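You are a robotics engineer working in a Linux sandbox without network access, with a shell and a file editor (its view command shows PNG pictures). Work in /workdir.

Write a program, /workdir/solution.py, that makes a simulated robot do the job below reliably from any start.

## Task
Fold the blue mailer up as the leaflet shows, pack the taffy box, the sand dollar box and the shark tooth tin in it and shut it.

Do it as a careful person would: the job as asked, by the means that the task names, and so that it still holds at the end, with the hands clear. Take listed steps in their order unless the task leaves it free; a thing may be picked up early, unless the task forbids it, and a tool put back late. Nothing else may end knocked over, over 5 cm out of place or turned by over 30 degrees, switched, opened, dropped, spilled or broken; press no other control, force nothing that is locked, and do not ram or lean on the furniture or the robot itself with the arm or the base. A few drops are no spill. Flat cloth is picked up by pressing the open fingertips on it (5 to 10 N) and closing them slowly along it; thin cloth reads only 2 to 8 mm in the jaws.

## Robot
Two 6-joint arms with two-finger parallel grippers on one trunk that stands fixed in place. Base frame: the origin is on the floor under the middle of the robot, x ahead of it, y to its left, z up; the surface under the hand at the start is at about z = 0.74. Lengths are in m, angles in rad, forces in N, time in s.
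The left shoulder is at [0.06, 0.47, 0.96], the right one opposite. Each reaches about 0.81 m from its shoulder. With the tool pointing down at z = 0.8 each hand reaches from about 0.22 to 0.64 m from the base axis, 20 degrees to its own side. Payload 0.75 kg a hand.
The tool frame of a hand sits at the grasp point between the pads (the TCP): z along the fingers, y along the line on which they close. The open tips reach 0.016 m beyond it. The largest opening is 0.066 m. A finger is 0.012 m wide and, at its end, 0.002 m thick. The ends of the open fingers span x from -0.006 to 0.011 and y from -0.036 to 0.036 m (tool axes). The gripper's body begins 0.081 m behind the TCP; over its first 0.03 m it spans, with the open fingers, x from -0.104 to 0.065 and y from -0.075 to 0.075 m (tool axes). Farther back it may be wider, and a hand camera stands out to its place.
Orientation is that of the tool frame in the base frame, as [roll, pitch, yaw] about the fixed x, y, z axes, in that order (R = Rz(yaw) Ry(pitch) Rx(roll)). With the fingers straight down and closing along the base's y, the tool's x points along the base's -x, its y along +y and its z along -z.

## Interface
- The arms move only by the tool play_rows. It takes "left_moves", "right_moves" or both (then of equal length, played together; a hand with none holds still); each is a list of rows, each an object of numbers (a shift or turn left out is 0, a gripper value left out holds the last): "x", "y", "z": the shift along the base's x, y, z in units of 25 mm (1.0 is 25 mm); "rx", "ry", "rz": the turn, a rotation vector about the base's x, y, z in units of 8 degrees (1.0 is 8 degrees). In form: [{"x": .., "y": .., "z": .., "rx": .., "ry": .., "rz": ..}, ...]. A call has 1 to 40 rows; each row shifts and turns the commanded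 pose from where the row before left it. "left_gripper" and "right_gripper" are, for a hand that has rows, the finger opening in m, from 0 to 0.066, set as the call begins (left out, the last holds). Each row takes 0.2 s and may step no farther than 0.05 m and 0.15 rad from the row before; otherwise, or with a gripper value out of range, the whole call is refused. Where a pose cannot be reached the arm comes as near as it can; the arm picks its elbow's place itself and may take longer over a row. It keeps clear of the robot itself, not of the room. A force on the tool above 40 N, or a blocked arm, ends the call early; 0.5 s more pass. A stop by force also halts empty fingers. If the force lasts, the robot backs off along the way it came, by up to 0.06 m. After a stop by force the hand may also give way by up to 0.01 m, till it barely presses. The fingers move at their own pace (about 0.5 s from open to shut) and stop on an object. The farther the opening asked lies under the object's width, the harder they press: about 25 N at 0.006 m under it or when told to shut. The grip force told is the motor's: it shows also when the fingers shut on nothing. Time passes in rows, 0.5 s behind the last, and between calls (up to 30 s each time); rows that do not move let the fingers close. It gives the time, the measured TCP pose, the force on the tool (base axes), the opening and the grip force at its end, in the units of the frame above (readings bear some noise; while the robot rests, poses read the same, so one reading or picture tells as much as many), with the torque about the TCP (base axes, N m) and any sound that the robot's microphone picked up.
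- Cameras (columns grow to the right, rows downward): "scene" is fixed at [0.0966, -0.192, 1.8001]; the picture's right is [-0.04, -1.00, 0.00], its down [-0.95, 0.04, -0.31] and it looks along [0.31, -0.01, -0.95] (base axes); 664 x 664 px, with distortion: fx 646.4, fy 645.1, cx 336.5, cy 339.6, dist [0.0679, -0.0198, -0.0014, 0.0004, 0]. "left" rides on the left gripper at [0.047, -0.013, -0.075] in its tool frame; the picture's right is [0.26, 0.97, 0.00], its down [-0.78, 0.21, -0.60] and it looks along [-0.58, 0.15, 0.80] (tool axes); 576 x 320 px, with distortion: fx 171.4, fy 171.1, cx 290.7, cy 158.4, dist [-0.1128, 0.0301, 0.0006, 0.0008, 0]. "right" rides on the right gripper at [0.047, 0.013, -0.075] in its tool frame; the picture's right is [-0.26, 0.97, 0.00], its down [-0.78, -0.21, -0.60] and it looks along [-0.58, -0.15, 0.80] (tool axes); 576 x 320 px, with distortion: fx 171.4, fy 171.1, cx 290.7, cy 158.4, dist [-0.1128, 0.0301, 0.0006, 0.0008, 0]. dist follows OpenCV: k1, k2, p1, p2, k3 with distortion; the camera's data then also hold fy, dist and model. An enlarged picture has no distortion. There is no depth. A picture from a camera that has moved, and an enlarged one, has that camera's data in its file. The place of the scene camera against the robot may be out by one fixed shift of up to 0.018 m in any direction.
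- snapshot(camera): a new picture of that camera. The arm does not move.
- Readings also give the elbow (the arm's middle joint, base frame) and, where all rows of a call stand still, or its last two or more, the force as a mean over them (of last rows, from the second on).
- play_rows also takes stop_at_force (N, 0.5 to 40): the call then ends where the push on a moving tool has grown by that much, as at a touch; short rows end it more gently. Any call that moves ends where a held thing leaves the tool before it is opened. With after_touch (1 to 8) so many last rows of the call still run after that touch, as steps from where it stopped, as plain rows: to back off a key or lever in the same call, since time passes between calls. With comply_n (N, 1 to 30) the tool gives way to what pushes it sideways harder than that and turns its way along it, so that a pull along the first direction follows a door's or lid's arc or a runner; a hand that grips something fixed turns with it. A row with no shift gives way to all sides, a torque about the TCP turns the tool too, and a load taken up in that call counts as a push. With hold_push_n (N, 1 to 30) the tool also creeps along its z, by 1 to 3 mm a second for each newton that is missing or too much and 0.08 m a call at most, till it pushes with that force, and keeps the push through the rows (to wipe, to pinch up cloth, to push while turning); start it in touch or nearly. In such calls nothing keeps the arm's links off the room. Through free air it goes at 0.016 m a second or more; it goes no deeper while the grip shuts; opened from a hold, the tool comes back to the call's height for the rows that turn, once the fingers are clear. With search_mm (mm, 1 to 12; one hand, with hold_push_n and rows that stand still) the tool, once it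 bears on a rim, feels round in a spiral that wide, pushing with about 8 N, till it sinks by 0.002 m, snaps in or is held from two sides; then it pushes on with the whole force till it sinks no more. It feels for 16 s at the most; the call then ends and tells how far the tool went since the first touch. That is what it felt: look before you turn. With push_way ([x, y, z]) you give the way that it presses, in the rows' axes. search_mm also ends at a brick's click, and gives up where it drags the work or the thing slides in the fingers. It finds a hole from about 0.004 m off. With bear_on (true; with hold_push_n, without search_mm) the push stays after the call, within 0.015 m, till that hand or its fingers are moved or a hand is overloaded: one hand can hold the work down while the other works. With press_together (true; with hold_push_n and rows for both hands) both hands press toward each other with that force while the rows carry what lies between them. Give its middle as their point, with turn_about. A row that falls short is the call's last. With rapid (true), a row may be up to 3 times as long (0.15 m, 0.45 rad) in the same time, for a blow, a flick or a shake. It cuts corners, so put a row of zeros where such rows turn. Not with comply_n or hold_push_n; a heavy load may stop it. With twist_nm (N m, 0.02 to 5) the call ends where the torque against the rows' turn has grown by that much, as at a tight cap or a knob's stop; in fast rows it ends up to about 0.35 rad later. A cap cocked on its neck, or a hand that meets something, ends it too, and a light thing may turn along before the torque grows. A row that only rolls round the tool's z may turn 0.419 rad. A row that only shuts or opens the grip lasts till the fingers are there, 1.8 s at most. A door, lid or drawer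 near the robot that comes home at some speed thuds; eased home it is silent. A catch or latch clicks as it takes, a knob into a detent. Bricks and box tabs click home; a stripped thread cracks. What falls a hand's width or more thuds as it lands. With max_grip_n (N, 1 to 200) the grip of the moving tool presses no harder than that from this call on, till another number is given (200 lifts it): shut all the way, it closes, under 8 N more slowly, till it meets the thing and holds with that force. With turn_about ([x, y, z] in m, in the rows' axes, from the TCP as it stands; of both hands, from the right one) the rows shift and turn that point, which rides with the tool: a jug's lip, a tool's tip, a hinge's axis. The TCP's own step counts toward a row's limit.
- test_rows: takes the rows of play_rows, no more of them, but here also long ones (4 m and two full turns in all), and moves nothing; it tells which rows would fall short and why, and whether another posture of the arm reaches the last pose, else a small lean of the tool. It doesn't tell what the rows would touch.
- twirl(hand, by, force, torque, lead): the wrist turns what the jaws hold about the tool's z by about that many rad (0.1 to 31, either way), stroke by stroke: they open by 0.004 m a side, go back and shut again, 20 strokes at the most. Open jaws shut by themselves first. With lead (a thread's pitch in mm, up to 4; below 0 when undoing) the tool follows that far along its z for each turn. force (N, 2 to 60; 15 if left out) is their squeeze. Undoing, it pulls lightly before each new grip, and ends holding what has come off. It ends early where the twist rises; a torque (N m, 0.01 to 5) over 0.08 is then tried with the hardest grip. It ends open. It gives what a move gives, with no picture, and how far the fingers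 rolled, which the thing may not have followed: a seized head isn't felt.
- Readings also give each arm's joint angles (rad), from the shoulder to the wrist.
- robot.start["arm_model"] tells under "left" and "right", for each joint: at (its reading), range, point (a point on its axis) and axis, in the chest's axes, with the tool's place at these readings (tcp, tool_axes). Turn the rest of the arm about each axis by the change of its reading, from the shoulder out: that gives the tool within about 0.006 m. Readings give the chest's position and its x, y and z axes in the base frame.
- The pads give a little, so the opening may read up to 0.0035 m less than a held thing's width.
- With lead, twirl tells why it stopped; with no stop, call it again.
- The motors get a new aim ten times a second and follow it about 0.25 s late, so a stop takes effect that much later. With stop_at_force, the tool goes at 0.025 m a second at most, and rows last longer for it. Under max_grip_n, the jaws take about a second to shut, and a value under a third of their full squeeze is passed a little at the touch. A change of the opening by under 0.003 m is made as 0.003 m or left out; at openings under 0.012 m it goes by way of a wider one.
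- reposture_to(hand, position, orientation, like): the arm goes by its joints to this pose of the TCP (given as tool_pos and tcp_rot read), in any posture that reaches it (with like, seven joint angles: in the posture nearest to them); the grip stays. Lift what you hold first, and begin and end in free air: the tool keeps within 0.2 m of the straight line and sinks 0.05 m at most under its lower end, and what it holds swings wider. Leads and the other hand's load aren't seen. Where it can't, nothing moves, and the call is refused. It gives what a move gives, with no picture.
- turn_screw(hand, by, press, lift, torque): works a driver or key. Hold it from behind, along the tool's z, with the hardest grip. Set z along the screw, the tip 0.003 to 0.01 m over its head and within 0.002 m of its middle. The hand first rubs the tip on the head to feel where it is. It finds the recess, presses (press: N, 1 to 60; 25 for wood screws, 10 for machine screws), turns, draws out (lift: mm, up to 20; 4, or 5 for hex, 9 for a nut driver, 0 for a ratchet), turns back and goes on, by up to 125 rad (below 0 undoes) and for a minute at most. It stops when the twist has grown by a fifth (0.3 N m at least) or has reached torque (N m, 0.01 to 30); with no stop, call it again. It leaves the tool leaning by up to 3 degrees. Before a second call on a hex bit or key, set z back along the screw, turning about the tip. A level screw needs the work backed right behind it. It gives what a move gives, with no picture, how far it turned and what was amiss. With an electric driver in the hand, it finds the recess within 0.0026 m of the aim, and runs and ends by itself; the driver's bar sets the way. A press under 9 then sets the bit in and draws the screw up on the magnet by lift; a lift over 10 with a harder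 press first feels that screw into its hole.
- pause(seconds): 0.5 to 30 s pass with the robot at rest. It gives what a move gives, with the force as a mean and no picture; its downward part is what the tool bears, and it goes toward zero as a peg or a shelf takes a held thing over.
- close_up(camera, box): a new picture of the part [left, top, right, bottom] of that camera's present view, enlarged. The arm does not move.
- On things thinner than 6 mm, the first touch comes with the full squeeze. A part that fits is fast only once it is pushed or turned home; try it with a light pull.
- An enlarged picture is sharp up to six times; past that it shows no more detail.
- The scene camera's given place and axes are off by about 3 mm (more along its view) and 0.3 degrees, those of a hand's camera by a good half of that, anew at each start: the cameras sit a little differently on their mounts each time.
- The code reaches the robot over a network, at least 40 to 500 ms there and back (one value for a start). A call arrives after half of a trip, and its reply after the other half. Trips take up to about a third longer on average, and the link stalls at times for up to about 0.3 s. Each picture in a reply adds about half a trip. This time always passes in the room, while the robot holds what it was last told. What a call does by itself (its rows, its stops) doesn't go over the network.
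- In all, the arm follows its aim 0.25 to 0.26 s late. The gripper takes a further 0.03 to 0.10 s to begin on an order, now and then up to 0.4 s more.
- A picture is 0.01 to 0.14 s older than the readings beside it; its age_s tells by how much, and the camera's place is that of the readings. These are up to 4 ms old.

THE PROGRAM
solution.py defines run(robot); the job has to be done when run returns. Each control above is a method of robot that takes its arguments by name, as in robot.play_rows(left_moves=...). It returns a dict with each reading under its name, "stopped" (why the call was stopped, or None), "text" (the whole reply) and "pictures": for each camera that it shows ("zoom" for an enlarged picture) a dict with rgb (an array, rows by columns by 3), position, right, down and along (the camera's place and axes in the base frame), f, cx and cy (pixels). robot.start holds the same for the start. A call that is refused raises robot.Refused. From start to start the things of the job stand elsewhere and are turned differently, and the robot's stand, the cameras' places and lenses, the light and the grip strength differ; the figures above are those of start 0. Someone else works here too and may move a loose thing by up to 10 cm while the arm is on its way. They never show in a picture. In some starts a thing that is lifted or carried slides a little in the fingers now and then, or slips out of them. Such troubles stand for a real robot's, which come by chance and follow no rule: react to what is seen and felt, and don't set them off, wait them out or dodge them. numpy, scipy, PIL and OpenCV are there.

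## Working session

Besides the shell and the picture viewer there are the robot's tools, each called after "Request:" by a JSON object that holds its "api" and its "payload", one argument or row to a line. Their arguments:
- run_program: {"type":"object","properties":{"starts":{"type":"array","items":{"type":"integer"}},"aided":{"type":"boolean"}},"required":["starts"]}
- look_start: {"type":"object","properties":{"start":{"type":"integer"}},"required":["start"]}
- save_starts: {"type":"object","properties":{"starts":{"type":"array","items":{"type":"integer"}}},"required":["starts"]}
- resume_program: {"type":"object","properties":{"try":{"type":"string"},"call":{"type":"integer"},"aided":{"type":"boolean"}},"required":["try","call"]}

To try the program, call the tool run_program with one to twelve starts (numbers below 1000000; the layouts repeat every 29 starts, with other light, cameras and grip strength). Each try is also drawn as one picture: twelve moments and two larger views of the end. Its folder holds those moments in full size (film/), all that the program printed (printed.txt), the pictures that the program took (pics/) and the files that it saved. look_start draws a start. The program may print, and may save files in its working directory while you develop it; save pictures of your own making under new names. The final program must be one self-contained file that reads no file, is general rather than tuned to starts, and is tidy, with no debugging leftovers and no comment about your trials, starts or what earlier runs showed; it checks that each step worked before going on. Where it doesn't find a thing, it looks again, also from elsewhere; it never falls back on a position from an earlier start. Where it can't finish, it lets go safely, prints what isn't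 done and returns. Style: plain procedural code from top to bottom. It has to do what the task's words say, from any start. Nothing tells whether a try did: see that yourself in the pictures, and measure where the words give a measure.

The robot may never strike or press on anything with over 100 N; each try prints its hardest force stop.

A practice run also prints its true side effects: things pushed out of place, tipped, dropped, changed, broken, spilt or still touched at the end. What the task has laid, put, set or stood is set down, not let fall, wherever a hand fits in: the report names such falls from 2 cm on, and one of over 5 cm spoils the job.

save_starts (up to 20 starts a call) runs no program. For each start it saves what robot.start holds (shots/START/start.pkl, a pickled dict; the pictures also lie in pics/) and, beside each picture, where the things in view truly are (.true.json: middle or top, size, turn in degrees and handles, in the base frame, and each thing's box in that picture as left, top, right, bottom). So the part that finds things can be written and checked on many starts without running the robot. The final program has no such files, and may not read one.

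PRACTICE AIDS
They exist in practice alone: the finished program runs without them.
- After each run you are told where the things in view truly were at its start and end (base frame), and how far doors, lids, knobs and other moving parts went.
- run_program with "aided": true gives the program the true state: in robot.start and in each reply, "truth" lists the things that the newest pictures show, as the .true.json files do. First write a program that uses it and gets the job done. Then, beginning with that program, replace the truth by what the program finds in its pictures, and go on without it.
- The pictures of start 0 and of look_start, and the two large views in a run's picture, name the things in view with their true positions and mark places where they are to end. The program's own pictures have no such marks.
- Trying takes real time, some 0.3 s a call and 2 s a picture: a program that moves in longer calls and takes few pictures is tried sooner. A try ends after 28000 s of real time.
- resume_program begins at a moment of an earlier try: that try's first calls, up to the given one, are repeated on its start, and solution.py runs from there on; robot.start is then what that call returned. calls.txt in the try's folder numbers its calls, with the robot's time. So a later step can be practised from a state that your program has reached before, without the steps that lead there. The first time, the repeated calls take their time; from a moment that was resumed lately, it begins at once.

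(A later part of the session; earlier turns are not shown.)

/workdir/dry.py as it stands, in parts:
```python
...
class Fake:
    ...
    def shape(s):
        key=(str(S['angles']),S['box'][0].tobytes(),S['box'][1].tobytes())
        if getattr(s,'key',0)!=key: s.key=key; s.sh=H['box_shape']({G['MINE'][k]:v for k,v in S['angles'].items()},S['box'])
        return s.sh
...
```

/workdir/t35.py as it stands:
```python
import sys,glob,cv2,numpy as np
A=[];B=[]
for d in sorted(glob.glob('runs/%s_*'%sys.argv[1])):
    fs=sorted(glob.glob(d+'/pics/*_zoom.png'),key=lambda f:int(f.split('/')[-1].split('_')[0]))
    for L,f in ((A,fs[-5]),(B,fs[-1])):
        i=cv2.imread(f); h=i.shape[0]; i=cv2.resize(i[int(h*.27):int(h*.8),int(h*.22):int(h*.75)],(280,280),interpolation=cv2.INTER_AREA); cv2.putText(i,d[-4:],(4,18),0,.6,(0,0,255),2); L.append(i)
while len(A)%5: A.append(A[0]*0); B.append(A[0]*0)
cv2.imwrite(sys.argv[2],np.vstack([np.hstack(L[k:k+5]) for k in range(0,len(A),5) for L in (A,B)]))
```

Request:
{"api": "run_program", "payload": {
  "starts": [3030,3031,3032,3033,3034,3035,3036,3037,3038,3039]
}}

```text
start 3030: the program ran to its end; ended at 1167 s after 644 calls; force stops 0; side effects: none; picture: runs/090_start3030/film.png
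truly, at the start (base frame, m): blue mailer middle [0.304, 0.137, 0.741], turned -115.0 degrees; taffy box middle [0.648, 0.216, 0.748], turned 113.0 degrees; blue mailer inside top [0.307, 0.135, 0.743], turned -115.0 degrees; sand dollar box middle [0.426, -0.175, 0.748], turned 61.0 degrees; shark tooth tin middle [0.254, -0.239, 0.748], turned 165.0 degrees; blue mailer back wall middle [0.377, 0.103, 0.741], turned to -0.0 degrees (shut 90.0, open 0.0); blue mailer front wall middle [0.231, 0.17, 0.741], turned to 0.0 degrees (shut 90.0, open 0.0); blue mailer left outer wall middle [0.353, 0.243, 0.741], turned to -0.0 degrees (shut 90.0, open 0.0); blue mailer left back ear middle [0.421, 0.201, 0.741], turned to 0.0 degrees (shut 90.0, open 0.0); blue mailer left front ear middle [0.277, 0.267, 0.741], turned to -0.0 degrees (shut 90.0, open 0.0); blue mailer left wall top middle [0.367, 0.273, 0.741], turned to -0.0 degrees (shut 90.0, open 0.0); blue mailer right outer wall middle [0.254, 0.03, 0.741], turned to -0.0 degrees (shut 90.0, open 0.0); blue mailer right back ear middle [0.33, 0.006, 0.741], turned to 0.0 degrees (shut 90.0, open 0.0); blue mailer lid middle [0.448, 0.07, 0.741], turned to -0.0 degrees (shut 90.0, open 0.0); blue mailer right front ear middle [0.187, 0.073, 0.741], turned to -0.0 degrees (shut 90.0, open 0.0); blue mailer left inner wall middle [0.38, 0.301, 0.741], turned to -0.0 degrees (shut 90.0, open 0.0)
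truly, at the end (base frame, m): blue mailer middle [0.391, -0.006, 0.742], turned -92.0 degrees; blue mailer right wall top middle [0.387, -0.091, 0.799], turned to 94.9 degrees (shut 90.0, open 0.0); blue mailer left wall top middle [0.394, 0.079, 0.799], turned to 93.9 degrees (shut 90.0, open 0.0); blue mailer right outer wall middle [0.387, -0.094, 0.771], turned to 89.5 degrees (shut 90.0, open 0.0); blue mailer left outer wall middle [0.394, 0.083, 0.771], turned to 89.5 degrees (shut 90.0, open 0.0); blue mailer right inner wall middle [0.388, -0.087, 0.771], turned to 84.3 degrees (shut 90.0, open 0.0); blue mailer right front ear middle [0.358, -0.09, 0.769], turned to 89.4 degrees (shut 90.0, open 0.0); blue mailer right lid wing middle [0.389, -0.079, 0.776], turned to 99.4 degrees (shut 90.0, open 0.0); blue mailer left front ear middle [0.365, 0.08, 0.769], turned to 89.4 degrees (shut 90.0, open 0.0); blue mailer left inner wall middle [0.394, 0.075, 0.771], turned to 85.4 degrees (shut 90.0, open 0.0); blue mailer left lid wing middle [0.395, 0.068, 0.776], turned to 97.1 degrees (shut 90.0, open 0.0); blue mailer lid middle [0.391, -0.006, 0.797], turned to 91.5 degrees (shut 90.0, open 0.0); blue mailer back wall middle [0.442, -0.008, 0.771], turned to 91.2 degrees (shut 90.0, open 0.0); blue mailer front wall middle [0.339, -0.004, 0.77], turned to 89.2 degrees (shut 90.0, open 0.0); blue mailer tuck flap middle [0.342, -0.004, 0.769], turned to 88.1 degrees (shut 90.0, open 0.0); leaflet middle [0.705, -0.304, 0.873], turned -89.0 degrees
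truly, parts that move: blue mailer back wall turns from 90 (shut) to 0 (open) degrees: -0 at the start, -0 to 146.2 on the way, 91.2 at the end; blue mailer front wall turns from 90 (shut) to 0 (open) degrees: 0 at the start, 0 to 147 on the way, 89.2 at the end; blue mailer left outer wall turns from 90 (shut) to 0 (open) degrees: -0 at the start, -0 to 90.4 on the way, 89.5 at the end; blue mailer left back ear turns from 90 (shut) to 0 (open) degrees: 0 at the start, -27.4 to 154 on the way, 89.5 at the end; blue mailer left front ear turns from 90 (shut) to 0 (open) degrees: -0 at the start, -28 to 158.3 on the way, 89.4 at the end; blue mailer left wall top turns from 90 (shut) to 0 (open) degrees: -0 at the start, -0.1 to 98.1 on the way, 93.9 at the end; blue mailer right outer wall turns from 90 (shut) to 0 (open) degrees: -0 at the start, -0 to 90.4 on the way, 89.5 at the end; blue mailer right back ear turns from 90 (shut) to 0 (open) degrees: 0 at the start, -27.4 to 150.7 on the way, 89.4 at the end

start 3031: the program ran to its end; ended at 1002 s after 612 calls; force stops 0; side effects: none; picture: runs/090_start3031/film.png
truly, at the start (base frame, m): blue mailer middle [0.354, 0.026, 0.741], turned -38.0 degrees; taffy box middle [0.326, 0.311, 0.748], turned -83.0 degrees; blue mailer inside top [0.356, 0.029, 0.743], turned -38.0 degrees; sand dollar box middle [0.502, -0.181, 0.748], turned -9.0 degrees; shark tooth tin middle [0.64, -0.259, 0.748], turned 79.0 degrees; blue mailer right front ear middle [0.39, -0.102, 0.741], turned to -0.0 degrees (shut 90.0, open 0.0); blue mailer front wall middle [0.305, -0.037, 0.741], turned to 0.0 degrees (shut 90.0, open 0.0); blue mailer right outer wall middle [0.447, -0.046, 0.741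], turned to -0.0 degrees (shut 90.0, open 0.0); blue mailer right wall top middle [0.472, -0.065, 0.741], turned to -0.0 degrees (shut 90.0, open 0.0); blue mailer left back ear middle [0.317, 0.155, 0.741], turned to 0.0 degrees (shut 90.0, open 0.0); blue mailer back wall middle [0.403, 0.09, 0.741], turned to -0.0 degrees (shut 90.0, open 0.0); blue mailer left outer wall middle [0.261, 0.098, 0.741], turned to -0.0 degrees (shut 90.0, open 0.0); blue mailer right inner wall middle [0.497, -0.085, 0.741], turned to -0.0 degrees (shut 90.0, open 0.0); blue mailer left wall top middle [0.235, 0.118, 0.741], turned to -0.0 degrees (shut 90.0, open 0.0); blue mailer left lid wing middle [0.374, 0.213, 0.741], turned to 0.0 degrees (shut 90.0, open 0.0); blue mailer left front ear middle [0.22, 0.03, 0.741], turned to -0.0 degrees (shut 90.0, open 0.0)
truly, at the end (base frame, m): blue mailer right wall top middle [0.394, -0.085, 0.799], turned to 94.9 degrees (shut 90.0, open 0.0); blue mailer left wall top middle [0.384, 0.085, 0.8], turned to 90.4 degrees (shut 90.0, open 0.0); blue mailer right outer wall middle [0.394, -0.088, 0.771], turned to 89.5 degrees (shut 90.0, open 0.0); blue mailer left outer wall middle [0.384, 0.089, 0.771], turned to 89.5 degrees (shut 90.0, open 0.0); blue mailer right inner wall middle [0.394, -0.081, 0.771], turned to 84.3 degrees (shut 90.0, open 0.0); blue mailer left inner wall middle [0.384, 0.081, 0.771], turned to 88.9 degrees (shut 90.0, open 0.0); blue mailer left lid wing middle [0.386, 0.075, 0.777], turned to 96.7 degrees (shut 90.0, open 0.0); blue mailer right lid wing middle [0.394, -0.073, 0.777], turned to 98.6 degrees (shut 90.0, open 0.0); blue mailer lid middle [0.389, 0.0, 0.798], turned to 90.8 degrees (shut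 90.0, open 0.0); blue mailer tuck flap middle [0.34, -0.003, 0.771], turned to 88.7 degrees (shut 90.0, open 0.0); blue mailer back wall middle [0.44, 0.003, 0.771], turned to 91.1 degrees (shut 90.0, open 0.0); blue mailer front wall middle [0.337, -0.003, 0.77], turned to 89.3 degrees (shut 90.0, open 0.0)
truly, parts that move: blue mailer right front ear turns from 90 (shut) to 0 (open) degrees: -0 at the start, -28.7 to 156.3 on the way, 89.4 at the end; blue mailer front wall turns from 90 (shut) to 0 (open) degrees: 0 at the start, 0 to 147.2 on the way, 89.3 at the end; blue mailer right outer wall turns from 90 (shut) to 0 (open) degrees: -0 at the start, -0 to 90.4 on the way, 89.5 at the end; blue mailer right wall top turns from 90 (shut) to 0 (open) degrees: -0 at the start, -0.1 to 99.2 on the way, 94.9 at the end; blue mailer left back ear turns from 90 (shut) to 0 (open) degrees: 0 at the start, -31.2 to 149.8 on the way, 89.5 at the end; blue mailer back wall turns from 90 (shut) to 0 (open) degrees: -0 at the start, -0 to 147.7 on the way, 91.1 at the end; blue mailer left outer wall turns from 90 (shut) to 0 (open) degrees: -0 at the start, -0 to 90.4 on the way, 89.5 at the end; blue mailer right inner wall turns from 90 (shut) to 0 (open) degrees: -0 at the start, -0.1 to 109.3 on the way, 84.3 at the end

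start 3032: the program ran to its end; ended at 1009 s after 626 calls; force stops 0; side effects: none; picture: runs/090_start3032/film.png
truly, at the start (base frame, m): blue mailer middle [0.371, -0.011, 0.741], turned -85.0 degrees; taffy box middle [0.487, 0.23, 0.748], turned 107.0 degrees; blue mailer inside top [0.375, -0.011, 0.743], turned -85.0 degrees; sand dollar box middle [0.391, -0.309, 0.748], turned -140.0 degrees; shark tooth tin middle [0.523, -0.211, 0.748], turned 101.0 degrees; blue mailer right inner wall middle [0.387, -0.192, 0.741], turned to -0.0 degrees (shut 90.0, open 0.0); blue mailer right wall top middle [0.384, -0.16, 0.741], turned to -0.0 degrees (shut 90.0, open 0.0); blue mailer right outer wall middle [0.381, -0.128, 0.741], turned to -0.0 degrees (shut 90.0, open 0.0); blue mailer right front ear middle [0.302, -0.125, 0.741], turned to -0.0 degrees (shut 90.0, open 0.0); blue mailer left outer wall middle [0.362, 0.106, 0.741], turned to -0.0 degrees (shut 90.0, open 0.0); blue mailer left wall top middle [0.359, 0.138, 0.741], turned to -0.0 degrees (shut 90.0, open 0.0); blue mailer left front ear middle [0.284, 0.089, 0.741], turned to -0.0 degrees (shut 90.0, open 0.0); blue mailer left inner wall middle [0.356, 0.17, 0.741], turned to -0.0 degrees (shut 90.0, open 0.0); blue mailer right back ear middle [0.459, -0.112, 0.741], turned to 0.0 degrees (shut 90.0, open 0.0); blue mailer left back ear middle [0.441, 0.103, 0.741], turned to 0.0 degrees (shut 90.0, open 0.0); blue mailer front wall middle [0.292, -0.018, 0.741], turned to 0.0 degrees (shut 90.0, open 0.0)
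truly, at the end (base frame, m): blue mailer middle [0.405, -0.005, 0.742], turned -98.0 degrees; blue mailer right wall top middle [0.393, -0.089, 0.799], turned to 95.0 degrees (shut 90.0, open 0.0); blue mailer left wall top middle [0.417, 0.079, 0.8], turned to 87.6 degrees (shut 90.0, open 0.0); blue mailer right outer wall middle [0.392, -0.093, 0.771], turned to 89.5 degrees (shut 90.0, open 0.0); blue mailer right inner wall middle [0.393, -0.085, 0.771], turned to 84.3 degrees (shut 90.0, open 0.0); blue mailer right lid wing middle [0.395, -0.078, 0.776], turned to 98.4 degrees (shut 90.0, open 0.0); blue mailer left outer wall middle [0.418, 0.083, 0.771], turned to 89.5 degrees (shut 90.0, open 0.0); blue mailer right front ear middle [0.364, -0.085, 0.769], turned to 89.4 degrees (shut 90.0, open 0.0); blue mailer left inner wall middle [0.417, 0.076, 0.772], turned to 91.7 degrees (shut 90.0, open 0.0); blue mailer left lid wing middle [0.417, 0.069, 0.776], turned to 95.0 degrees (shut 90.0, open 0.0); blue mailer lid middle [0.405, -0.005, 0.797], turned to 91.5 degrees (shut 90.0, open 0.0); blue mailer back wall middle [0.455, -0.012, 0.771], turned to 91.1 degrees (shut 90.0, open 0.0); blue mailer front wall middle [0.354, 0.003, 0.77], turned to 89.3 degrees (shut 90.0, open 0.0); blue mailer tuck flap middle [0.357, 0.002, 0.769], turned to 88.1 degrees (shut 90.0, open 0.0); leaflet middle [0.708, -0.421, 0.873], turned -89.0 degrees
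truly, parts that move: blue mailer right inner wall turns from 90 (shut) to 0 (open) degrees: -0 at the start, -0 to 110.1 on the way, 84.3 at the end; blue mailer right wall top turns from 90 (shut) to 0 (open) degrees: -0 at the start, -0.9 to 98.9 on the way, 95 at the end; blue mailer right outer wall turns from 90 (shut) to 0 (open) degrees: -0 at the start, -0 to 90.4 on the way, 89.5 at the end; blue mailer right front ear turns from 90 (shut) to 0 (open) degrees: -0 at the start, -27.9 to 154.2 on the way, 89.4 at the end; blue mailer left outer wall turns from 90 (shut) to 0 (open) degrees: -0 at the start, -0 to 90.5 on the way, 89.5 at the end; blue mailer left wall top turns from 90 (shut) to 0 (open) degrees: -0 at the start, -0 to 95.9 on the way, 87.6 at the end; blue mailer left front ear turns from 90 (shut) to 0 (open) degrees: -0 at the start, -27.9 to 159.2 on the way, 89.4 at the end; blue mailer left inner wall turns from 90 (shut) to 0 (open) degrees: -0 at the start, -0.1 to 109.3 on the way, 91.7 at the end

start 3033: the program ran to its end; ended at 1022 s after 626 calls; force stops 0; side effects: none; picture: runs/090_start3033/film.png
truly, at the start (base frame, m): blue mailer middle [0.405, 0.081, 0.741], turned -64.0 degrees; taffy box middle [0.714, 0.308, 0.748], turned -40.0 degrees; blue mailer inside top [0.409, 0.083, 0.743], turned -64.0 degrees; sand dollar box middle [0.415, -0.226, 0.748], turned -131.0 degrees; shark tooth tin middle [0.33, -0.15, 0.748], turned 108.0 degrees; blue mailer right front ear middle [0.382, -0.05, 0.741], turned to -0.0 degrees (shut 90.0, open 0.0); blue mailer right inner wall middle [0.485, -0.081, 0.741], turned to -0.0 degrees (shut 90.0, open 0.0); blue mailer right wall top middle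 [0.471, -0.053, 0.741], turned to -0.0 degrees (shut 90.0, open 0.0); blue mailer right outer wall middle [0.457, -0.024, 0.741], turned to -0.0 degrees (shut 90.0, open 0.0); blue mailer left outer wall middle [0.354, 0.187, 0.741], turned to -0.0 degrees (shut 90.0, open 0.0); blue mailer left wall top middle [0.339, 0.216, 0.741], turned to -0.0 degrees (shut 90.0, open 0.0); blue mailer left inner wall middle [0.326, 0.244, 0.741], turned to -0.0 degrees (shut 90.0, open 0.0); blue mailer left back ear middle [0.429, 0.213, 0.741], turned to 0.0 degrees (shut 90.0, open 0.0); blue mailer left front ear middle [0.287, 0.143, 0.741], turned to -0.0 degrees (shut 90.0, open 0.0); blue mailer front wall middle [0.333, 0.046, 0.741], turned to 0.0 degrees (shut 90.0, open 0.0); blue mailer right back ear middle [0.524, 0.02, 0.741], turned to 0.0 degrees (shut 90.0, open 0.0)
truly, at the end (base frame, m): blue mailer middle [0.384, 0.006, 0.742], turned -90.0 degrees; blue mailer right wall top middle [0.384, -0.079, 0.799], turned to 94.9 degrees (shut 90.0, open 0.0); blue mailer left wall top middle [0.385, 0.091, 0.799], turned to 94.6 degrees (shut 90.0, open 0.0); blue mailer right outer wall middle [0.384, -0.083, 0.771], turned to 89.5 degrees (shut 90.0, open 0.0); blue mailer left outer wall middle [0.385, 0.094, 0.771], turned to 89.5 degrees (shut 90.0, open 0.0); blue mailer right inner wall middle [0.384, -0.076, 0.771], turned to 84.4 degrees (shut 90.0, open 0.0); blue mailer right front ear middle [0.355, -0.079, 0.769], turned to 89.4 degrees (shut 90.0, open 0.0); blue mailer right lid wing middle [0.385, -0.068, 0.776], turned to 98.6 degrees (shut 90.0, open 0.0); blue mailer left lid wing middle [0.386, 0.081, 0.776], turned to 94.2 degrees (shut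 90.0, open 0.0); blue mailer left inner wall middle [0.385, 0.087, 0.771], turned to 84.7 degrees (shut 90.0, open 0.0); blue mailer lid middle [0.385, 0.006, 0.797], turned to 91.5 degrees (shut 90.0, open 0.0); blue mailer back wall middle [0.435, 0.006, 0.771], turned to 91.1 degrees (shut 90.0, open 0.0); blue mailer tuck flap middle [0.336, 0.006, 0.769], turned to 88.1 degrees (shut 90.0, open 0.0); blue mailer front wall middle [0.333, 0.006, 0.77], turned to 89.3 degrees (shut 90.0, open 0.0); leaflet middle [0.71, -0.281, 0.873], turned -99.0 degrees
truly, parts that move: blue mailer right front ear turns from 90 (shut) to 0 (open) degrees: -0 at the start, -38.4 to 158.4 on the way, 89.4 at the end; blue mailer right inner wall turns from 90 (shut) to 0 (open) degrees: -0 at the start, -0 to 110.5 on the way, 84.4 at the end; blue mailer right wall top turns from 90 (shut) to 0 (open) degrees: -0 at the start, -0.8 to 98.3 on the way, 94.9 at the end; blue mailer right outer wall turns from 90 (shut) to 0 (open) degrees: -0 at the start, -0 to 90.4 on the way, 89.5 at the end; blue mailer left outer wall turns from 90 (shut) to 0 (open) degrees: -0 at the start, -0 to 90.4 on the way, 89.5 at the end; blue mailer left wall top turns from 90 (shut) to 0 (open) degrees: -0 at the start, -0.7 to 98.2 on the way, 94.6 at the end; blue mailer left inner wall turns from 90 (shut) to 0 (open) degrees: -0 at the start, -0 to 109.4 on the way, 84.7 at the end; blue mailer left back ear turns from 90 (shut) to 0 (open) degrees: 0 at the start, -39.3 to 154.1 on the way, 89.5 at the end

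start 3034: the program ran to its end; ended at 1076 s after 639 calls; force stops 0; side effects: none; picture: runs/090_start3034/film.png
truly, at the start (base frame, m): blue mailer middle [0.316, -0.068, 0.741], turned -102.0 degrees; taffy box middle [0.525, 0.178, 0.748], turned 147.0 degrees; blue mailer inside top [0.32, -0.069, 0.743], turned -102.0 degrees; sand dollar box middle [0.64, -0.143, 0.748], turned 126.0 degrees; shark tooth tin middle [0.401, -0.276, 0.748], turned 128.0 degrees; blue mailer left inner wall middle [0.354, 0.109, 0.741], turned to -0.0 degrees (shut 90.0, open 0.0); blue mailer left wall top middle [0.348, 0.078, 0.741], turned to -0.0 degrees (shut 90.0, open 0.0); blue mailer left outer wall middle [0.341, 0.047, 0.741], turned to -0.0 degrees (shut 90.0, open 0.0); blue mailer left back ear middle [0.416, 0.02, 0.741], turned to 0.0 degrees (shut 90.0, open 0.0); blue mailer left lid wing middle [0.493, -0.007, 0.741], turned to 0.0 degrees (shut 90.0, open 0.0); blue mailer left front ear middle [0.261, 0.054, 0.741], turned to -0.0 degrees (shut 90.0, open 0.0); blue mailer right back ear middle [0.37, -0.19, 0.741], turned to 0.0 degrees (shut 90.0, open 0.0); blue mailer right wall top middle [0.284, -0.215, 0.741], turned to -0.0 degrees (shut 90.0, open 0.0); blue mailer right inner wall middle [0.277, -0.245, 0.741], turned to -0.0 degrees (shut 90.0, open 0.0); blue mailer right outer wall middle [0.29, -0.183, 0.741], turned to -0.0 degrees (shut 90.0, open 0.0); blue mailer right lid wing middle [0.451, -0.198, 0.741], turned to 0.0 degrees (shut 90.0, open 0.0)
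truly, at the end (base frame, m): blue mailer right wall top middle [0.391, -0.089, 0.799], turned to 95.0 degrees (shut 90.0, open 0.0); blue mailer left wall top middle [0.387, 0.082, 0.799], turned to 92.4 degrees (shut 90.0, open 0.0); blue mailer right outer wall middle [0.392, -0.092, 0.771], turned to 89.5 degrees (shut 90.0, open 0.0); blue mailer right inner wall middle [0.391, -0.085, 0.771], turned to 84.3 degrees (shut 90.0, open 0.0); blue mailer right front ear middle [0.362, -0.089, 0.769], turned to 89.4 degrees (shut 90.0, open 0.0); blue mailer right lid wing middle [0.392, -0.078, 0.776], turned to 98.2 degrees (shut 90.0, open 0.0); blue mailer left outer wall middle [0.387, 0.085, 0.771], turned to 89.5 degrees (shut 90.0, open 0.0); blue mailer left inner wall middle [0.387, 0.078, 0.771], turned to 86.9 degrees (shut 90.0, open 0.0); blue mailer left lid wing middle [0.388, 0.07, 0.776], turned to 99.0 degrees (shut 90.0, open 0.0); blue mailer lid middle [0.39, -0.004, 0.797], turned to 91.5 degrees (shut 90.0, open 0.0); blue mailer back wall middle [0.44, -0.002, 0.771], turned to 91.1 degrees (shut 90.0, open 0.0); blue mailer tuck flap middle [0.34, -0.005, 0.77], turned to 88.1 degrees (shut 90.0, open 0.0); blue mailer front wall middle [0.337, -0.005, 0.77], turned to 89.3 degrees (shut 90.0, open 0.0); leaflet middle [0.736, -0.474, 0.873], turned -95.0 degrees
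truly, parts that move: blue mailer left inner wall turns from 90 (shut) to 0 (open) degrees: -0 at the start, -0 to 109.3 on the way, 86.9 at the end; blue mailer left wall top turns from 90 (shut) to 0 (open) degrees: -0 at the start, -0.8 to 98.7 on the way, 92.4 at the end; blue mailer left outer wall turns from 90 (shut) to 0 (open) degrees: -0 at the start, -0 to 90.4 on the way, 89.5 at the end; blue mailer left back ear turns from 90 (shut) to 0 (open) degrees: 0 at the start, -44.3 to 156.2 on the way, 89.5 at the end; blue mailer left lid wing turns from 90 (shut) to 0 (open) degrees: 0 at the start, -26.6 to 172 on the way, 99 at the end; blue mailer left front ear turns from 90 (shut) to 0 (open) degrees: -0 at the start, -28.5 to 158.4 on the way, 89.4 at the end; blue mailer right back ear turns from 90 (shut) to 0 (open) degrees: 0 at the start, -44.3 to 150.6 on the way, 89.4 at the end; blue mailer right wall top turns from 90 (shut) to 0 (open) degrees: -0 at the start, -0 to 98.4 on the way, 95 at the end

start 3035: the program ran to its end; ended at 1172 s after 688 calls; force stops 0; side effects: none; picture: runs/090_start3035/film.png
truly, at the start (base frame, m): blue mailer middle [0.369, 0.104, 0.741], turned -120.0 degrees; taffy box middle [0.547, 0.344, 0.748], turned -79.0 degrees; blue mailer inside top [0.373, 0.102, 0.743], turned -120.0 degrees; sand dollar box middle [0.492, -0.154, 0.748], turned -179.0 degrees; shark tooth tin middle [0.496, -0.275, 0.748], turned -71.0 degrees; blue mailer left front ear middle [0.354, 0.237, 0.741], turned to -0.0 degrees (shut 90.0, open 0.0); blue mailer left outer wall middle [0.427, 0.206, 0.741], turned to -0.0 degrees (shut 90.0, open 0.0); blue mailer left wall top middle [0.443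, 0.234, 0.741], turned to -0.0 degrees (shut 90.0, open 0.0); blue mailer front wall middle [0.3, 0.144, 0.741], turned to 0.0 degrees (shut 90.0, open 0.0); blue mailer left inner wall middle [0.459, 0.262, 0.741], turned to -0.0 degrees (shut 90.0, open 0.0); blue mailer left back ear middle [0.491, 0.158, 0.741], turned to 0.0 degrees (shut 90.0, open 0.0); blue mailer right inner wall middle [0.28, -0.054, 0.741], turned to -0.0 degrees (shut 90.0, open 0.0); blue mailer back wall middle [0.439, 0.064, 0.741], turned to -0.0 degrees (shut 90.0, open 0.0); blue mailer right wall top middle [0.295, -0.026, 0.741], turned to -0.0 degrees (shut 90.0, open 0.0); blue mailer right back ear middle [0.385, -0.028, 0.741], turned to 0.0 degrees (shut 90.0, open 0.0); blue mailer right outer wall middle [0.311, 0.002, 0.741], turned to -0.0 degrees (shut 90.0, open 0.0)
truly, at the end (base frame, m): blue mailer middle [0.394, 0.005, 0.742], turned -92.0 degrees; blue mailer left wall top middle [0.397, 0.09, 0.8], turned to 85.9 degrees (shut 90.0, open 0.0); blue mailer right wall top middle [0.391, -0.08, 0.799], turned to 94.9 degrees (shut 90.0, open 0.0); blue mailer left outer wall middle [0.397, 0.094, 0.771], turned to 89.5 degrees (shut 90.0, open 0.0); blue mailer right outer wall middle [0.391, -0.083, 0.771], turned to 89.5 degrees (shut 90.0, open 0.0); blue mailer left front ear middle [0.367, 0.091, 0.769], turned to 89.4 degrees (shut 90.0, open 0.0); blue mailer left inner wall middle [0.397, 0.086, 0.772], turned to 93.4 degrees (shut 90.0, open 0.0); blue mailer left lid wing middle [0.397, 0.08, 0.776], turned to 95.4 degrees (shut 90.0, open 0.0); blue mailer right inner wall middle [0.391, -0.076, 0.771], turned to 84.3 degrees (shut 90.0, open 0.0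); blue mailer right front ear middle [0.362, -0.079, 0.769], turned to 89.4 degrees (shut 90.0, open 0.0); blue mailer right lid wing middle [0.393, -0.069, 0.776], turned to 99.1 degrees (shut 90.0, open 0.0); blue mailer lid middle [0.394, 0.005, 0.797], turned to 91.5 degrees (shut 90.0, open 0.0); blue mailer front wall middle [0.342, 0.007, 0.77], turned to 89.3 degrees (shut 90.0, open 0.0); blue mailer tuck flap middle [0.345, 0.007, 0.769], turned to 88.1 degrees (shut 90.0, open 0.0); blue mailer back wall middle [0.445, 0.003, 0.771], turned to 91.1 degrees (shut 90.0, open 0.0); leaflet middle [0.746, -0.251, 0.873], turned -93.0 degrees
truly, parts that move: blue mailer left front ear turns from 90 (shut) to 0 (open) degrees: -0 at the start, -37.5 to 159 on the way, 89.4 at the end; blue mailer left outer wall turns from 90 (shut) to 0 (open) degrees: -0 at the start, -0 to 90.5 on the way, 89.5 at the end; blue mailer left wall top turns from 90 (shut) to 0 (open) degrees: -0 at the start, -0.9 to 98.3 on the way, 85.9 at the end; blue mailer front wall turns from 90 (shut) to 0 (open) degrees: 0 at the start, 0 to 149.2 on the way, 89.3 at the end; blue mailer left inner wall turns from 90 (shut) to 0 (open) degrees: -0 at the start, -0 to 111.3 on the way, 93.4 at the end; blue mailer left back ear turns from 90 (shut) to 0 (open) degrees: 0 at the start, -28.9 to 155.1 on the way, 89.5 at the end; blue mailer right inner wall turns from 90 (shut) to 0 (open) degrees: -0 at the start, -0 to 109.9 on the way, 84.3 at the end; blue mailer back wall turns from 90 (shut) to 0 (open) degrees: -0 at the start, -0 to 147.2 on the way, 91.1 at the end
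packing the sand dollar box: sand dollar box is not in the fingers

start 3036: the program ran to its end; ended at 976 s after 626 calls; force stops 0; side effects: none; picture: runs/090_start3036/film.png
truly, at the start (base frame, m): blue mailer middle [0.307, 0.006, 0.741], turned -78.0 degrees; taffy box middle [0.476, 0.253, 0.748], turned 133.0 degrees; blue mailer inside top [0.311, 0.007, 0.743], turned -78.0 degrees; sand dollar box middle [0.549, -0.234, 0.748], turned 77.0 degrees; shark tooth tin middle [0.441, -0.267, 0.748], turned -43.0 degrees; blue mailer left back ear middle [0.362, 0.128, 0.741], turned to 0.0 degrees (shut 90.0, open 0.0); blue mailer left outer wall middle [0.283, 0.121, 0.741], turned to -0.0 degrees (shut 90.0, open 0.0); blue mailer back wall middle [0.386, 0.023, 0.741], turned to -0.0 degrees (shut 90.0, open 0.0); blue mailer left wall top middle [0.276, 0.153, 0.741], turned to -0.0 degrees (shut 90.0, open 0.0); blue mailer left lid wing middle [0.443, 0.136, 0.741], turned to 0.0 degrees (shut 90.0, open 0.0); blue mailer left inner wall middle [0.269, 0.184, 0.741], turned to -0.0 degrees (shut 90.0, open 0.0); blue mailer lid middle [0.463, 0.04, 0.741], turned to -0.0 degrees (shut 90.0, open 0.0); blue mailer left front ear middle [0.207, 0.095, 0.741], turned to -0.0 degrees (shut 90.0, open 0.0); blue mailer front wall middle [0.229, -0.011, 0.741], turned to 0.0 degrees (shut 90.0, open 0.0); blue mailer right inner wall middle [0.346, -0.171, 0.741], turned to -0.0 degrees (shut 90.0, open 0.0); blue mailer right wall top middle [0.339, -0.14, 0.741], turned to -0.0 degrees (shut 90.0, open 0.0)
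truly, at the end (base frame, m): blue mailer right wall top middle [0.388, -0.088, 0.799], turned to 95.0 degrees (shut 90.0, open 0.0); blue mailer left wall top middle [0.393, 0.082, 0.799], turned to 94.2 degrees (shut 90.0, open 0.0); blue mailer right outer wall middle [0.387, -0.092, 0.771], turned to 89.5 degrees (shut 90.0, open 0.0); blue mailer left outer wall middle [0.393, 0.085, 0.771], turned to 89.5 degrees (shut 90.0, open 0.0); blue mailer left inner wall middle [0.393, 0.078, 0.771], turned to 85.1 degrees (shut 90.0, open 0.0); blue mailer right lid wing middle [0.389, -0.077, 0.776], turned to 98.8 degrees (shut 90.0, open 0.0); blue mailer lid middle [0.391, -0.003, 0.797], turned to 91.5 degrees (shut 90.0, open 0.0); blue mailer back wall middle [0.441, -0.005, 0.771], turned to 91.2 degrees (shut 90.0, open 0.0); blue mailer front wall middle [0.338, -0.001, 0.77], turned to 89.3 degrees (shut 90.0, open 0.0); blue mailer tuck flap middle [0.341, -0.002, 0.769], turned to 88.1 degrees (shut 90.0, open 0.0); leaflet middle [0.75, -0.349, 0.873], turned -88.0 degrees
truly, parts that move: blue mailer left back ear turns from 90 (shut) to 0 (open) degrees: 0 at the start, -35.3 to 152.9 on the way, 89.5 at the end; blue mailer left outer wall turns from 90 (shut) to 0 (open) degrees: -0 at the start, -0 to 90.5 on the way, 89.5 at the end; blue mailer back wall turns from 90 (shut) to 0 (open) degrees: -0 at the start, -0 to 148.7 on the way, 91.2 at the end; blue mailer left wall top turns from 90 (shut) to 0 (open) degrees: -0 at the start, -0 to 98.3 on the way, 94.2 at the end; blue mailer left lid wing turns from 90 (shut) to 0 (open) degrees: 0 at the start, -25.7 to 163.6 on the way, 93.2 at the end; blue mailer left inner wall turns from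 90 (shut) to 0 (open) degrees: -0 at the start, -0 to 109.7 on the way, 85.1 at the end; blue mailer lid turns from 90 (shut) to 0 (open) degrees: -0 at the start, -50 to 91.5 on the way, 91.5 at the end; blue mailer left front ear turns from 90 (shut) to 0 (open) degrees: -0 at the start, -32.5 to 158.3 on the way, 89.4 at the end

start 3037: the program ran to its end; ended at 1103 s after 645 calls; force stops 0; side effects: none; picture: runs/090_start3037/film.png
truly, at the start (base frame, m): blue mailer middle [0.264, -0.031, 0.741], turned -103.0 degrees; taffy box middle [0.466, 0.21, 0.748], turned 27.0 degrees; blue mailer inside top [0.268, -0.031, 0.743], turned -103.0 degrees; sand dollar box middle [0.434, -0.297, 0.748], turned 170.0 degrees; shark tooth tin middle [0.341, -0.385, 0.748], turned 59.0 degrees; blue mailer left outer wall middle [0.289, 0.084, 0.741], turned to -0.0 degrees (shut 90.0, open 0.0); blue mailer back wall middle [0.342, -0.048, 0.741], turned to -0.0 degrees (shut 90.0, open 0.0); blue mailer left back ear middle [0.364, 0.057, 0.741], turned to 0.0 degrees (shut 90.0, open 0.0); blue mailer left wall top middle [0.297, 0.116, 0.741], turned to -0.0 degrees (shut 90.0, open 0.0); blue mailer right back ear middle [0.317, -0.153, 0.741], turned to 0.0 degrees (shut 90.0, open 0.0); blue mailer front wall middle [0.185, -0.013, 0.741], turned to 0.0 degrees (shut 90.0, open 0.0); blue mailer left front ear middle [0.21, 0.092, 0.741], turned to -0.0 degrees (shut 90.0, open 0.0); blue mailer right lid wing middle [0.398, -0.161, 0.741], turned to 0.0 degrees (shut 90.0, open 0.0); blue mailer right inner wall middle [0.224, -0.207, 0.741], turned to -0.0 degrees (shut 90.0, open 0.0); blue mailer left inner wall middle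 [0.304, 0.146, 0.741], turned to -0.0 degrees (shut 90.0, open 0.0); blue mailer right wall top middle [0.231, -0.177, 0.741], turned to -0.0 degrees (shut 90.0, open 0.0)
truly, at the end (base frame, m): blue mailer middle [0.389, 0.004, 0.742], turned -92.0 degrees; blue mailer left wall top middle [0.391, 0.09, 0.799], turned to 91.6 degrees (shut 90.0, open 0.0); blue mailer right wall top middle [0.386, -0.081, 0.799], turned to 94.9 degrees (shut 90.0, open 0.0); blue mailer right outer wall middle [0.386, -0.084, 0.771], turned to 89.5 degrees (shut 90.0, open 0.0); blue mailer left outer wall middle [0.391, 0.093, 0.771], turned to 89.5 degrees (shut 90.0, open 0.0); blue mailer left inner wall middle [0.391, 0.086, 0.771], turned to 87.7 degrees (shut 90.0, open 0.0); blue mailer left lid wing middle [0.392, 0.08, 0.776], turned to 94.6 degrees (shut 90.0, open 0.0); blue mailer right inner wall middle [0.386, -0.077, 0.771], turned to 84.3 degrees (shut 90.0, open 0.0); blue mailer right front ear middle [0.357, -0.08, 0.769], turned to 89.4 degrees (shut 90.0, open 0.0); blue mailer right lid wing middle [0.387, -0.069, 0.776], turned to 99.2 degrees (shut 90.0, open 0.0); blue mailer lid middle [0.389, 0.004, 0.797], turned to 91.5 degrees (shut 90.0, open 0.0); leaflet middle [0.644, -0.378, 0.873], turned -77.0 degrees; blue mailer front wall middle [0.337, 0.006, 0.77], turned to 89.3 degrees (shut 90.0, open 0.0); blue mailer tuck flap middle [0.34, 0.006, 0.769], turned to 88.0 degrees (shut 90.0, open 0.0); blue mailer back wall middle [0.439, 0.003, 0.771], turned to 91.1 degrees (shut 90.0, open 0.0)
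truly, parts that move: blue mailer left outer wall turns from 90 (shut) to 0 (open) degrees: -0 at the start, -0 to 90.5 on the way, 89.5 at the end; blue mailer back wall turns from 90 (shut) to 0 (open) degrees: -0 at the start, -0 to 146.5 on the way, 91.1 at the end; blue mailer left back ear turns from 90 (shut) to 0 (open) degrees: 0 at the start, -27.9 to 153.4 on the way, 89.5 at the end; blue mailer left wall top turns from 90 (shut) to 0 (open) degrees: -0 at the start, -0.9 to 98.8 on the way, 91.6 at the end; blue mailer right back ear turns from 90 (shut) to 0 (open) degrees: 0 at the start, -27.9 to 152.6 on the way, 89.5 at the end; blue mailer front wall turns from 90 (shut) to 0 (open) degrees: 0 at the start, 0 to 150.4 on the way, 89.3 at the end; blue mailer left front ear turns from 90 (shut) to 0 (open) degrees: -0 at the start, -42.6 to 159.1 on the way, 89.4 at the end; blue mailer right lid wing turns from 90 (shut) to 0 (open) degrees: 0 at the start, 0 to 172 on the way, 99.2 at the end

start 3038: the program ran to its end; ended at 1083 s after 695 calls; force stops 0; side effects: none; picture: runs/090_start3038/film.png
truly, at the start (base frame, m): blue mailer middle [0.377, -0.021, 0.741], turned -79.0 degrees; taffy box middle [0.64, 0.272, 0.748], turned -116.0 degrees; blue mailer inside top [0.381, -0.02, 0.743], turned -79.0 degrees; sand dollar box middle [0.467, -0.342, 0.748], turned 6.0 degrees; shark tooth tin middle [0.556, -0.302, 0.748], turned 54.0 degrees; blue mailer left outer wall middle [0.355, 0.095, 0.741], turned to -0.0 degrees (shut 90.0, open 0.0); blue mailer left wall top middle [0.349, 0.126, 0.741], turned to -0.0 degrees (shut 90.0, open 0.0); blue mailer left inner wall middle [0.342, 0.157, 0.741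], turned to -0.0 degrees (shut 90.0, open 0.0); blue mailer left front ear middle [0.279, 0.069, 0.741], turned to -0.0 degrees (shut 90.0, open 0.0); blue mailer right inner wall middle [0.412, -0.199, 0.741], turned to -0.0 degrees (shut 90.0, open 0.0); blue mailer left back ear middle [0.434, 0.1, 0.741], turned to 0.0 degrees (shut 90.0, open 0.0); blue mailer right wall top middle [0.406, -0.168, 0.741], turned to -0.0 degrees (shut 90.0, open 0.0); blue mailer front wall middle [0.299, -0.036, 0.741], turned to 0.0 degrees (shut 90.0, open 0.0); blue mailer back wall middle [0.457, -0.005, 0.741], turned to -0.0 degrees (shut 90.0, open 0.0); blue mailer right outer wall middle [0.4, -0.136, 0.741], turned to -0.0 degrees (shut 90.0, open 0.0); blue mailer left lid wing middle [0.515, 0.106, 0.741], turned to 0.0 degrees (shut 90.0, open 0.0)
truly, at the end (base frame, m): blue mailer middle [0.391, -0.01, 0.742], turned -92.0 degrees; blue mailer right wall top middle [0.389, -0.095, 0.799], turned to 95.0 degrees (shut 90.0, open 0.0); blue mailer left wall top middle [0.393, 0.075, 0.799], turned to 94.7 degrees (shut 90.0, open 0.0); blue mailer right outer wall middle [0.388, -0.099, 0.771], turned to 89.5 degrees (shut 90.0, open 0.0); blue mailer left outer wall middle [0.393, 0.078, 0.771], turned to 89.5 degrees (shut 90.0, open 0.0); blue mailer right inner wall middle [0.389, -0.091, 0.771], turned to 84.3 degrees (shut 90.0, open 0.0); blue mailer right lid wing middle [0.39, -0.084, 0.776], turned to 99.2 degrees (shut 90.0, open 0.0); blue mailer right front ear middle [0.359, -0.094, 0.769], turned to 89.4 degrees (shut 90.0, open 0.0); blue mailer left inner wall middle [0.393, 0.071, 0.771], turned to 84.6 degrees (shut 90.0, open 0.0); blue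 mailer left lid wing middle [0.394, 0.065, 0.776], turned to 96.0 degrees (shut 90.0, open 0.0); blue mailer lid middle [0.391, -0.01, 0.797], turned to 91.5 degrees (shut 90.0, open 0.0); blue mailer back wall middle [0.442, -0.011, 0.771], turned to 91.1 degrees (shut 90.0, open 0.0); blue mailer tuck flap middle [0.342, -0.009, 0.769], turned to 88.1 degrees (shut 90.0, open 0.0); blue mailer front wall middle [0.339, -0.009, 0.77], turned to 89.3 degrees (shut 90.0, open 0.0); leaflet middle [0.743, -0.34, 0.873], turned -89.0 degrees
truly, parts that move: blue mailer left outer wall turns from 90 (shut) to 0 (open) degrees: -0 at the start, -0 to 90.4 on the way, 89.5 at the end; blue mailer left wall top turns from 90 (shut) to 0 (open) degrees: -0 at the start, -0 to 99 on the way, 94.7 at the end; blue mailer left inner wall turns from 90 (shut) to 0 (open) degrees: -0 at the start, -0 to 109.8 on the way, 84.6 at the end; blue mailer left front ear turns from 90 (shut) to 0 (open) degrees: -0 at the start, -42.1 to 158.5 on the way, 89.4 at the end; blue mailer right inner wall turns from 90 (shut) to 0 (open) degrees: -0 at the start, -0 to 109.2 on the way, 84.3 at the end; blue mailer left back ear turns from 90 (shut) to 0 (open) degrees: 0 at the start, -30 to 151 on the way, 89.4 at the end; blue mailer right wall top turns from 90 (shut) to 0 (open) degrees: -0 at the start, -0.8 to 98.2 on the way, 95 at the end; blue mailer front wall turns from 90 (shut) to 0 (open) degrees: 0 at the start, 0 to 150.3 on the way, 89.3 at the end
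setting the shark tooth tin aside: shark tooth tin is not in the fingers
shutting the lid: stopped in row 1 (right hand): the held thing left the tool; the commanded pose is now the measured one

start 3039: the program ran to its end; ended at 1035 s after 632 calls; force stops 0; side effects: none; picture: runs/090_start3039/film.png
truly, at the start (base frame, m): blue mailer middle [0.362, 0.165, 0.741], turned -77.0 degrees; taffy box middle [0.65, 0.242, 0.748], turned -65.0 degrees; blue mailer inside top [0.366, 0.166, 0.743], turned -77.0 degrees; sand dollar box middle [0.557, -0.161, 0.748], turned 70.0 degrees; shark tooth tin middle [0.527, -0.039, 0.748], turned -8.0 degrees; blue mailer left back ear middle [0.414, 0.288, 0.741], turned to 0.0 degrees (shut 90.0, open 0.0); blue mailer back wall middle [0.44, 0.184, 0.741], turned to -0.0 degrees (shut 90.0, open 0.0); blue mailer left outer wall middle [0.335, 0.279, 0.741], turned to -0.0 degrees (shut 90.0, open 0.0); blue mailer left wall top middle [0.327, 0.311, 0.741], turned to -0.0 degrees (shut 90.0, open 0.0); blue mailer left lid wing middle [0.494, 0.298, 0.741], turned to 0.0 degrees (shut 90.0, open 0.0); blue mailer lid middle [0.517, 0.202, 0.741], turned to -0.0 degrees (shut 90.0, open 0.0); blue mailer left inner wall middle [0.32, 0.341, 0.741], turned to -0.0 degrees (shut 90.0, open 0.0); blue mailer left front ear middle [0.26, 0.251, 0.741], turned to -0.0 degrees (shut 90.0, open 0.0); blue mailer front wall middle [0.284, 0.146, 0.741], turned to 0.0 degrees (shut 90.0, open 0.0); blue mailer right back ear middle [0.464, 0.079, 0.741], turned to 0.0 degrees (shut 90.0, open 0.0); blue mailer right inner wall middle [0.404, -0.011, 0.741], turned to -0.0 degrees (shut 90.0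, open 0.0)
truly, at the end (base frame, m): blue mailer middle [0.392, -0.004, 0.742], turned -91.0 degrees; blue mailer right wall top middle [0.391, -0.089, 0.799], turned to 94.9 degrees (shut 90.0, open 0.0); blue mailer left wall top middle [0.393, 0.082, 0.799], turned to 90.8 degrees (shut 90.0, open 0.0); blue mailer right outer wall middle [0.391, -0.092, 0.771], turned to 89.5 degrees (shut 90.0, open 0.0); blue mailer right inner wall middle [0.391, -0.085, 0.771], turned to 84.3 degrees (shut 90.0, open 0.0); blue mailer right front ear middle [0.362, -0.088, 0.769], turned to 89.4 degrees (shut 90.0, open 0.0); blue mailer right lid wing middle [0.392, -0.077, 0.776], turned to 98.7 degrees (shut 90.0, open 0.0); blue mailer left outer wall middle [0.393, 0.085, 0.771], turned to 89.5 degrees (shut 90.0, open 0.0); blue mailer left inner wall middle [0.393, 0.078, 0.771], turned to 88.5 degrees (shut 90.0, open 0.0); blue mailer left lid wing middle [0.394, 0.072, 0.776], turned to 94.8 degrees (shut 90.0, open 0.0); blue mailer lid middle [0.393, -0.004, 0.797], turned to 91.5 degrees (shut 90.0, open 0.0); blue mailer back wall middle [0.443, -0.004, 0.771], turned to 91.2 degrees (shut 90.0, open 0.0); blue mailer front wall middle [0.34, -0.003, 0.77], turned to 89.3 degrees (shut 90.0, open 0.0); blue mailer tuck flap middle [0.343, -0.003, 0.769], turned to 88.1 degrees (shut 90.0, open 0.0); leaflet middle [0.732, -0.276, 0.873], turned -86.0 degrees
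truly, parts that move: blue mailer left back ear turns from 90 (shut) to 0 (open) degrees: 0 at the start, -29.3 to 151.5 on the way, 89.5 at the end; blue mailer back wall turns from 90 (shut) to 0 (open) degrees: -0 at the start, -0 to 147.3 on the way, 91.2 at the end; blue mailer left outer wall turns from 90 (shut) to 0 (open) degrees: -0 at the start, -0 to 90.4 on the way, 89.5 at the end; blue mailer left wall top turns from 90 (shut) to 0 (open) degrees: -0 at the start, -1 to 98.8 on the way, 90.8 at the end; blue mailer left lid wing turns from 90 (shut) to 0 (open) degrees: 0 at the start, -24.5 to 166.1 on the way, 94.8 at the end; blue mailer lid turns from 90 (shut) to 0 (open) degrees: -0 at the start, -48.3 to 91.5 on the way, 91.5 at the end; blue mailer left inner wall turns from 90 (shut) to 0 (open) degrees: -0 at the start, -0 to 111.4 on the way, 88.5 at the end; blue mailer left front ear turns from 90 (shut) to 0 (open) degrees: -0 at the start, -28.9 to 158.3 on the way, 89.4 at the end
```

```bash
cd /workdir && python3 t35.py 090 m1.png; cat runs/090*/printed.txt | cut -c1-150
```

```text
packing the sand dollar box: sand dollar box is not in the fingers
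setting the shark tooth tin aside: shark tooth tin is not in the fingers
shutting the lid: stopped in row 1 (right hand): the held thing left the tool; the commanded pose is now the measured one
```

View /workdir/m1.png

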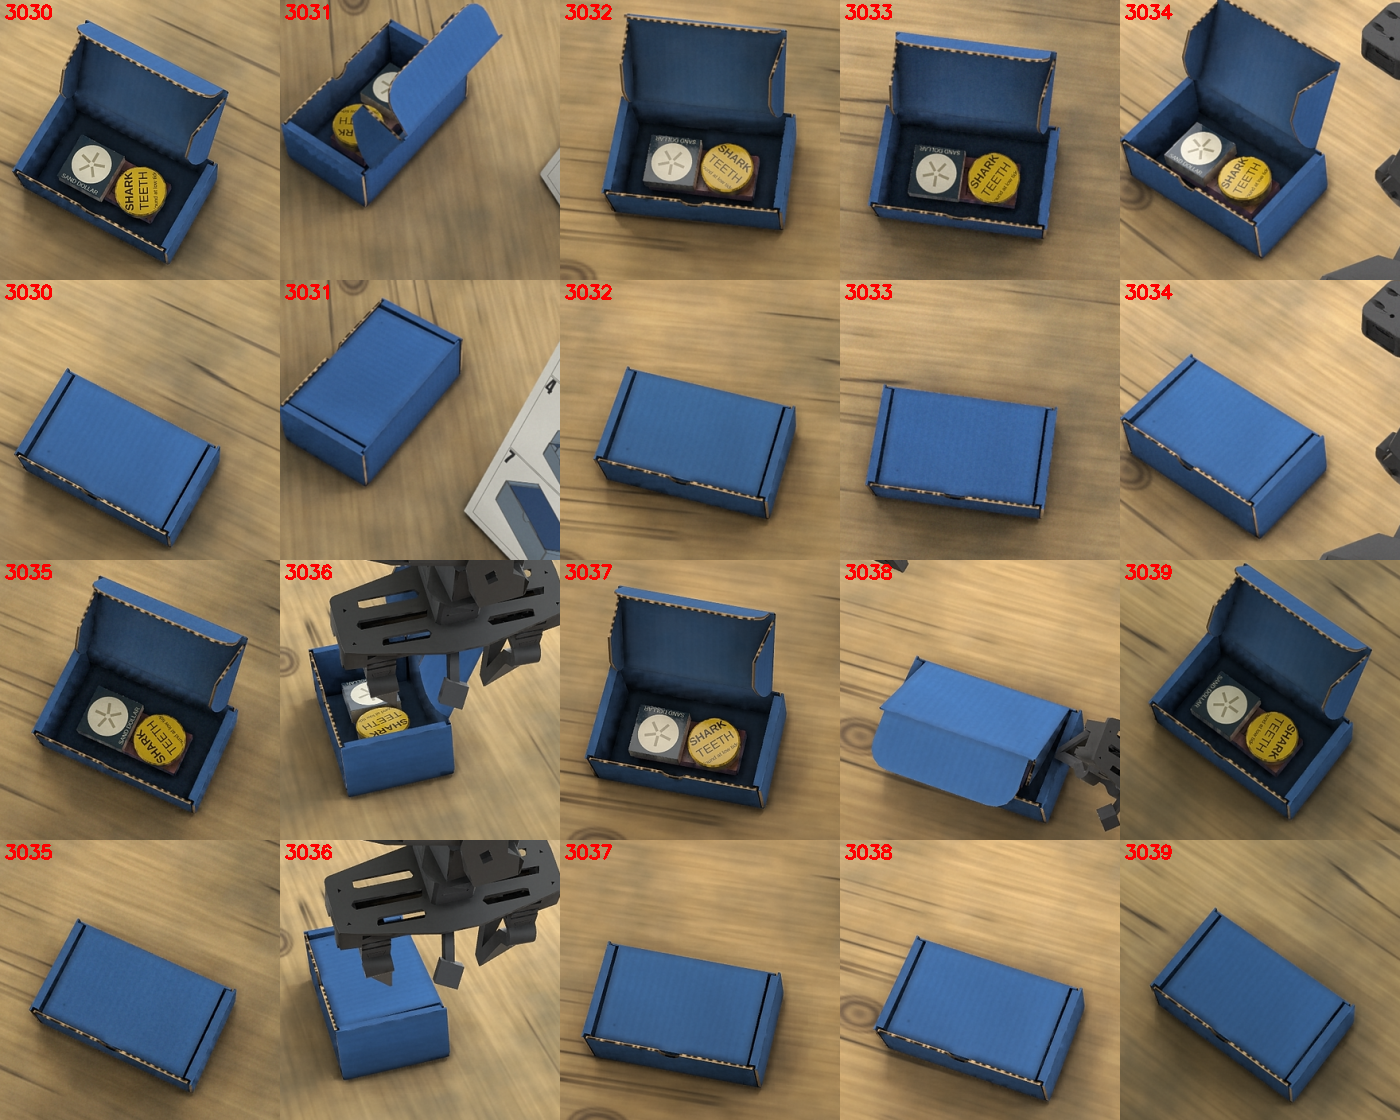

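```bash
cd /workdir && python3 - <<'E'
import glob,cv2,numpy as np
rows=[]
for n,ks in (('3031',range(-11,-4)),('3036',range(-11,-4)),('3038',range(-14,-7))):
    fs=sorted(glob.glob('runs/090_start%s/pics/*_zoom.png'%n),key=lambda f:int(f.split('/')[-1].split('_')[0]))
    L=[]
    for k in ks:
        i=cv2.imread(fs[k]); h=i.shape[0]; i=cv2.resize(i[int(h*.27):int(h*.8),int(h*.22):int(h*.75)],(200,200),interpolation=cv2.INTER_AREA); cv2.putText(i,n+' '+fs[k].split('/')[-1][:3],(4,14),0,.5,(0,0,255),1); L.append(i)
    rows.append(np.hstack(L))
cv2.imwrite('m1.png',np.vstack(rows))
E
```

```text
(no output)
```

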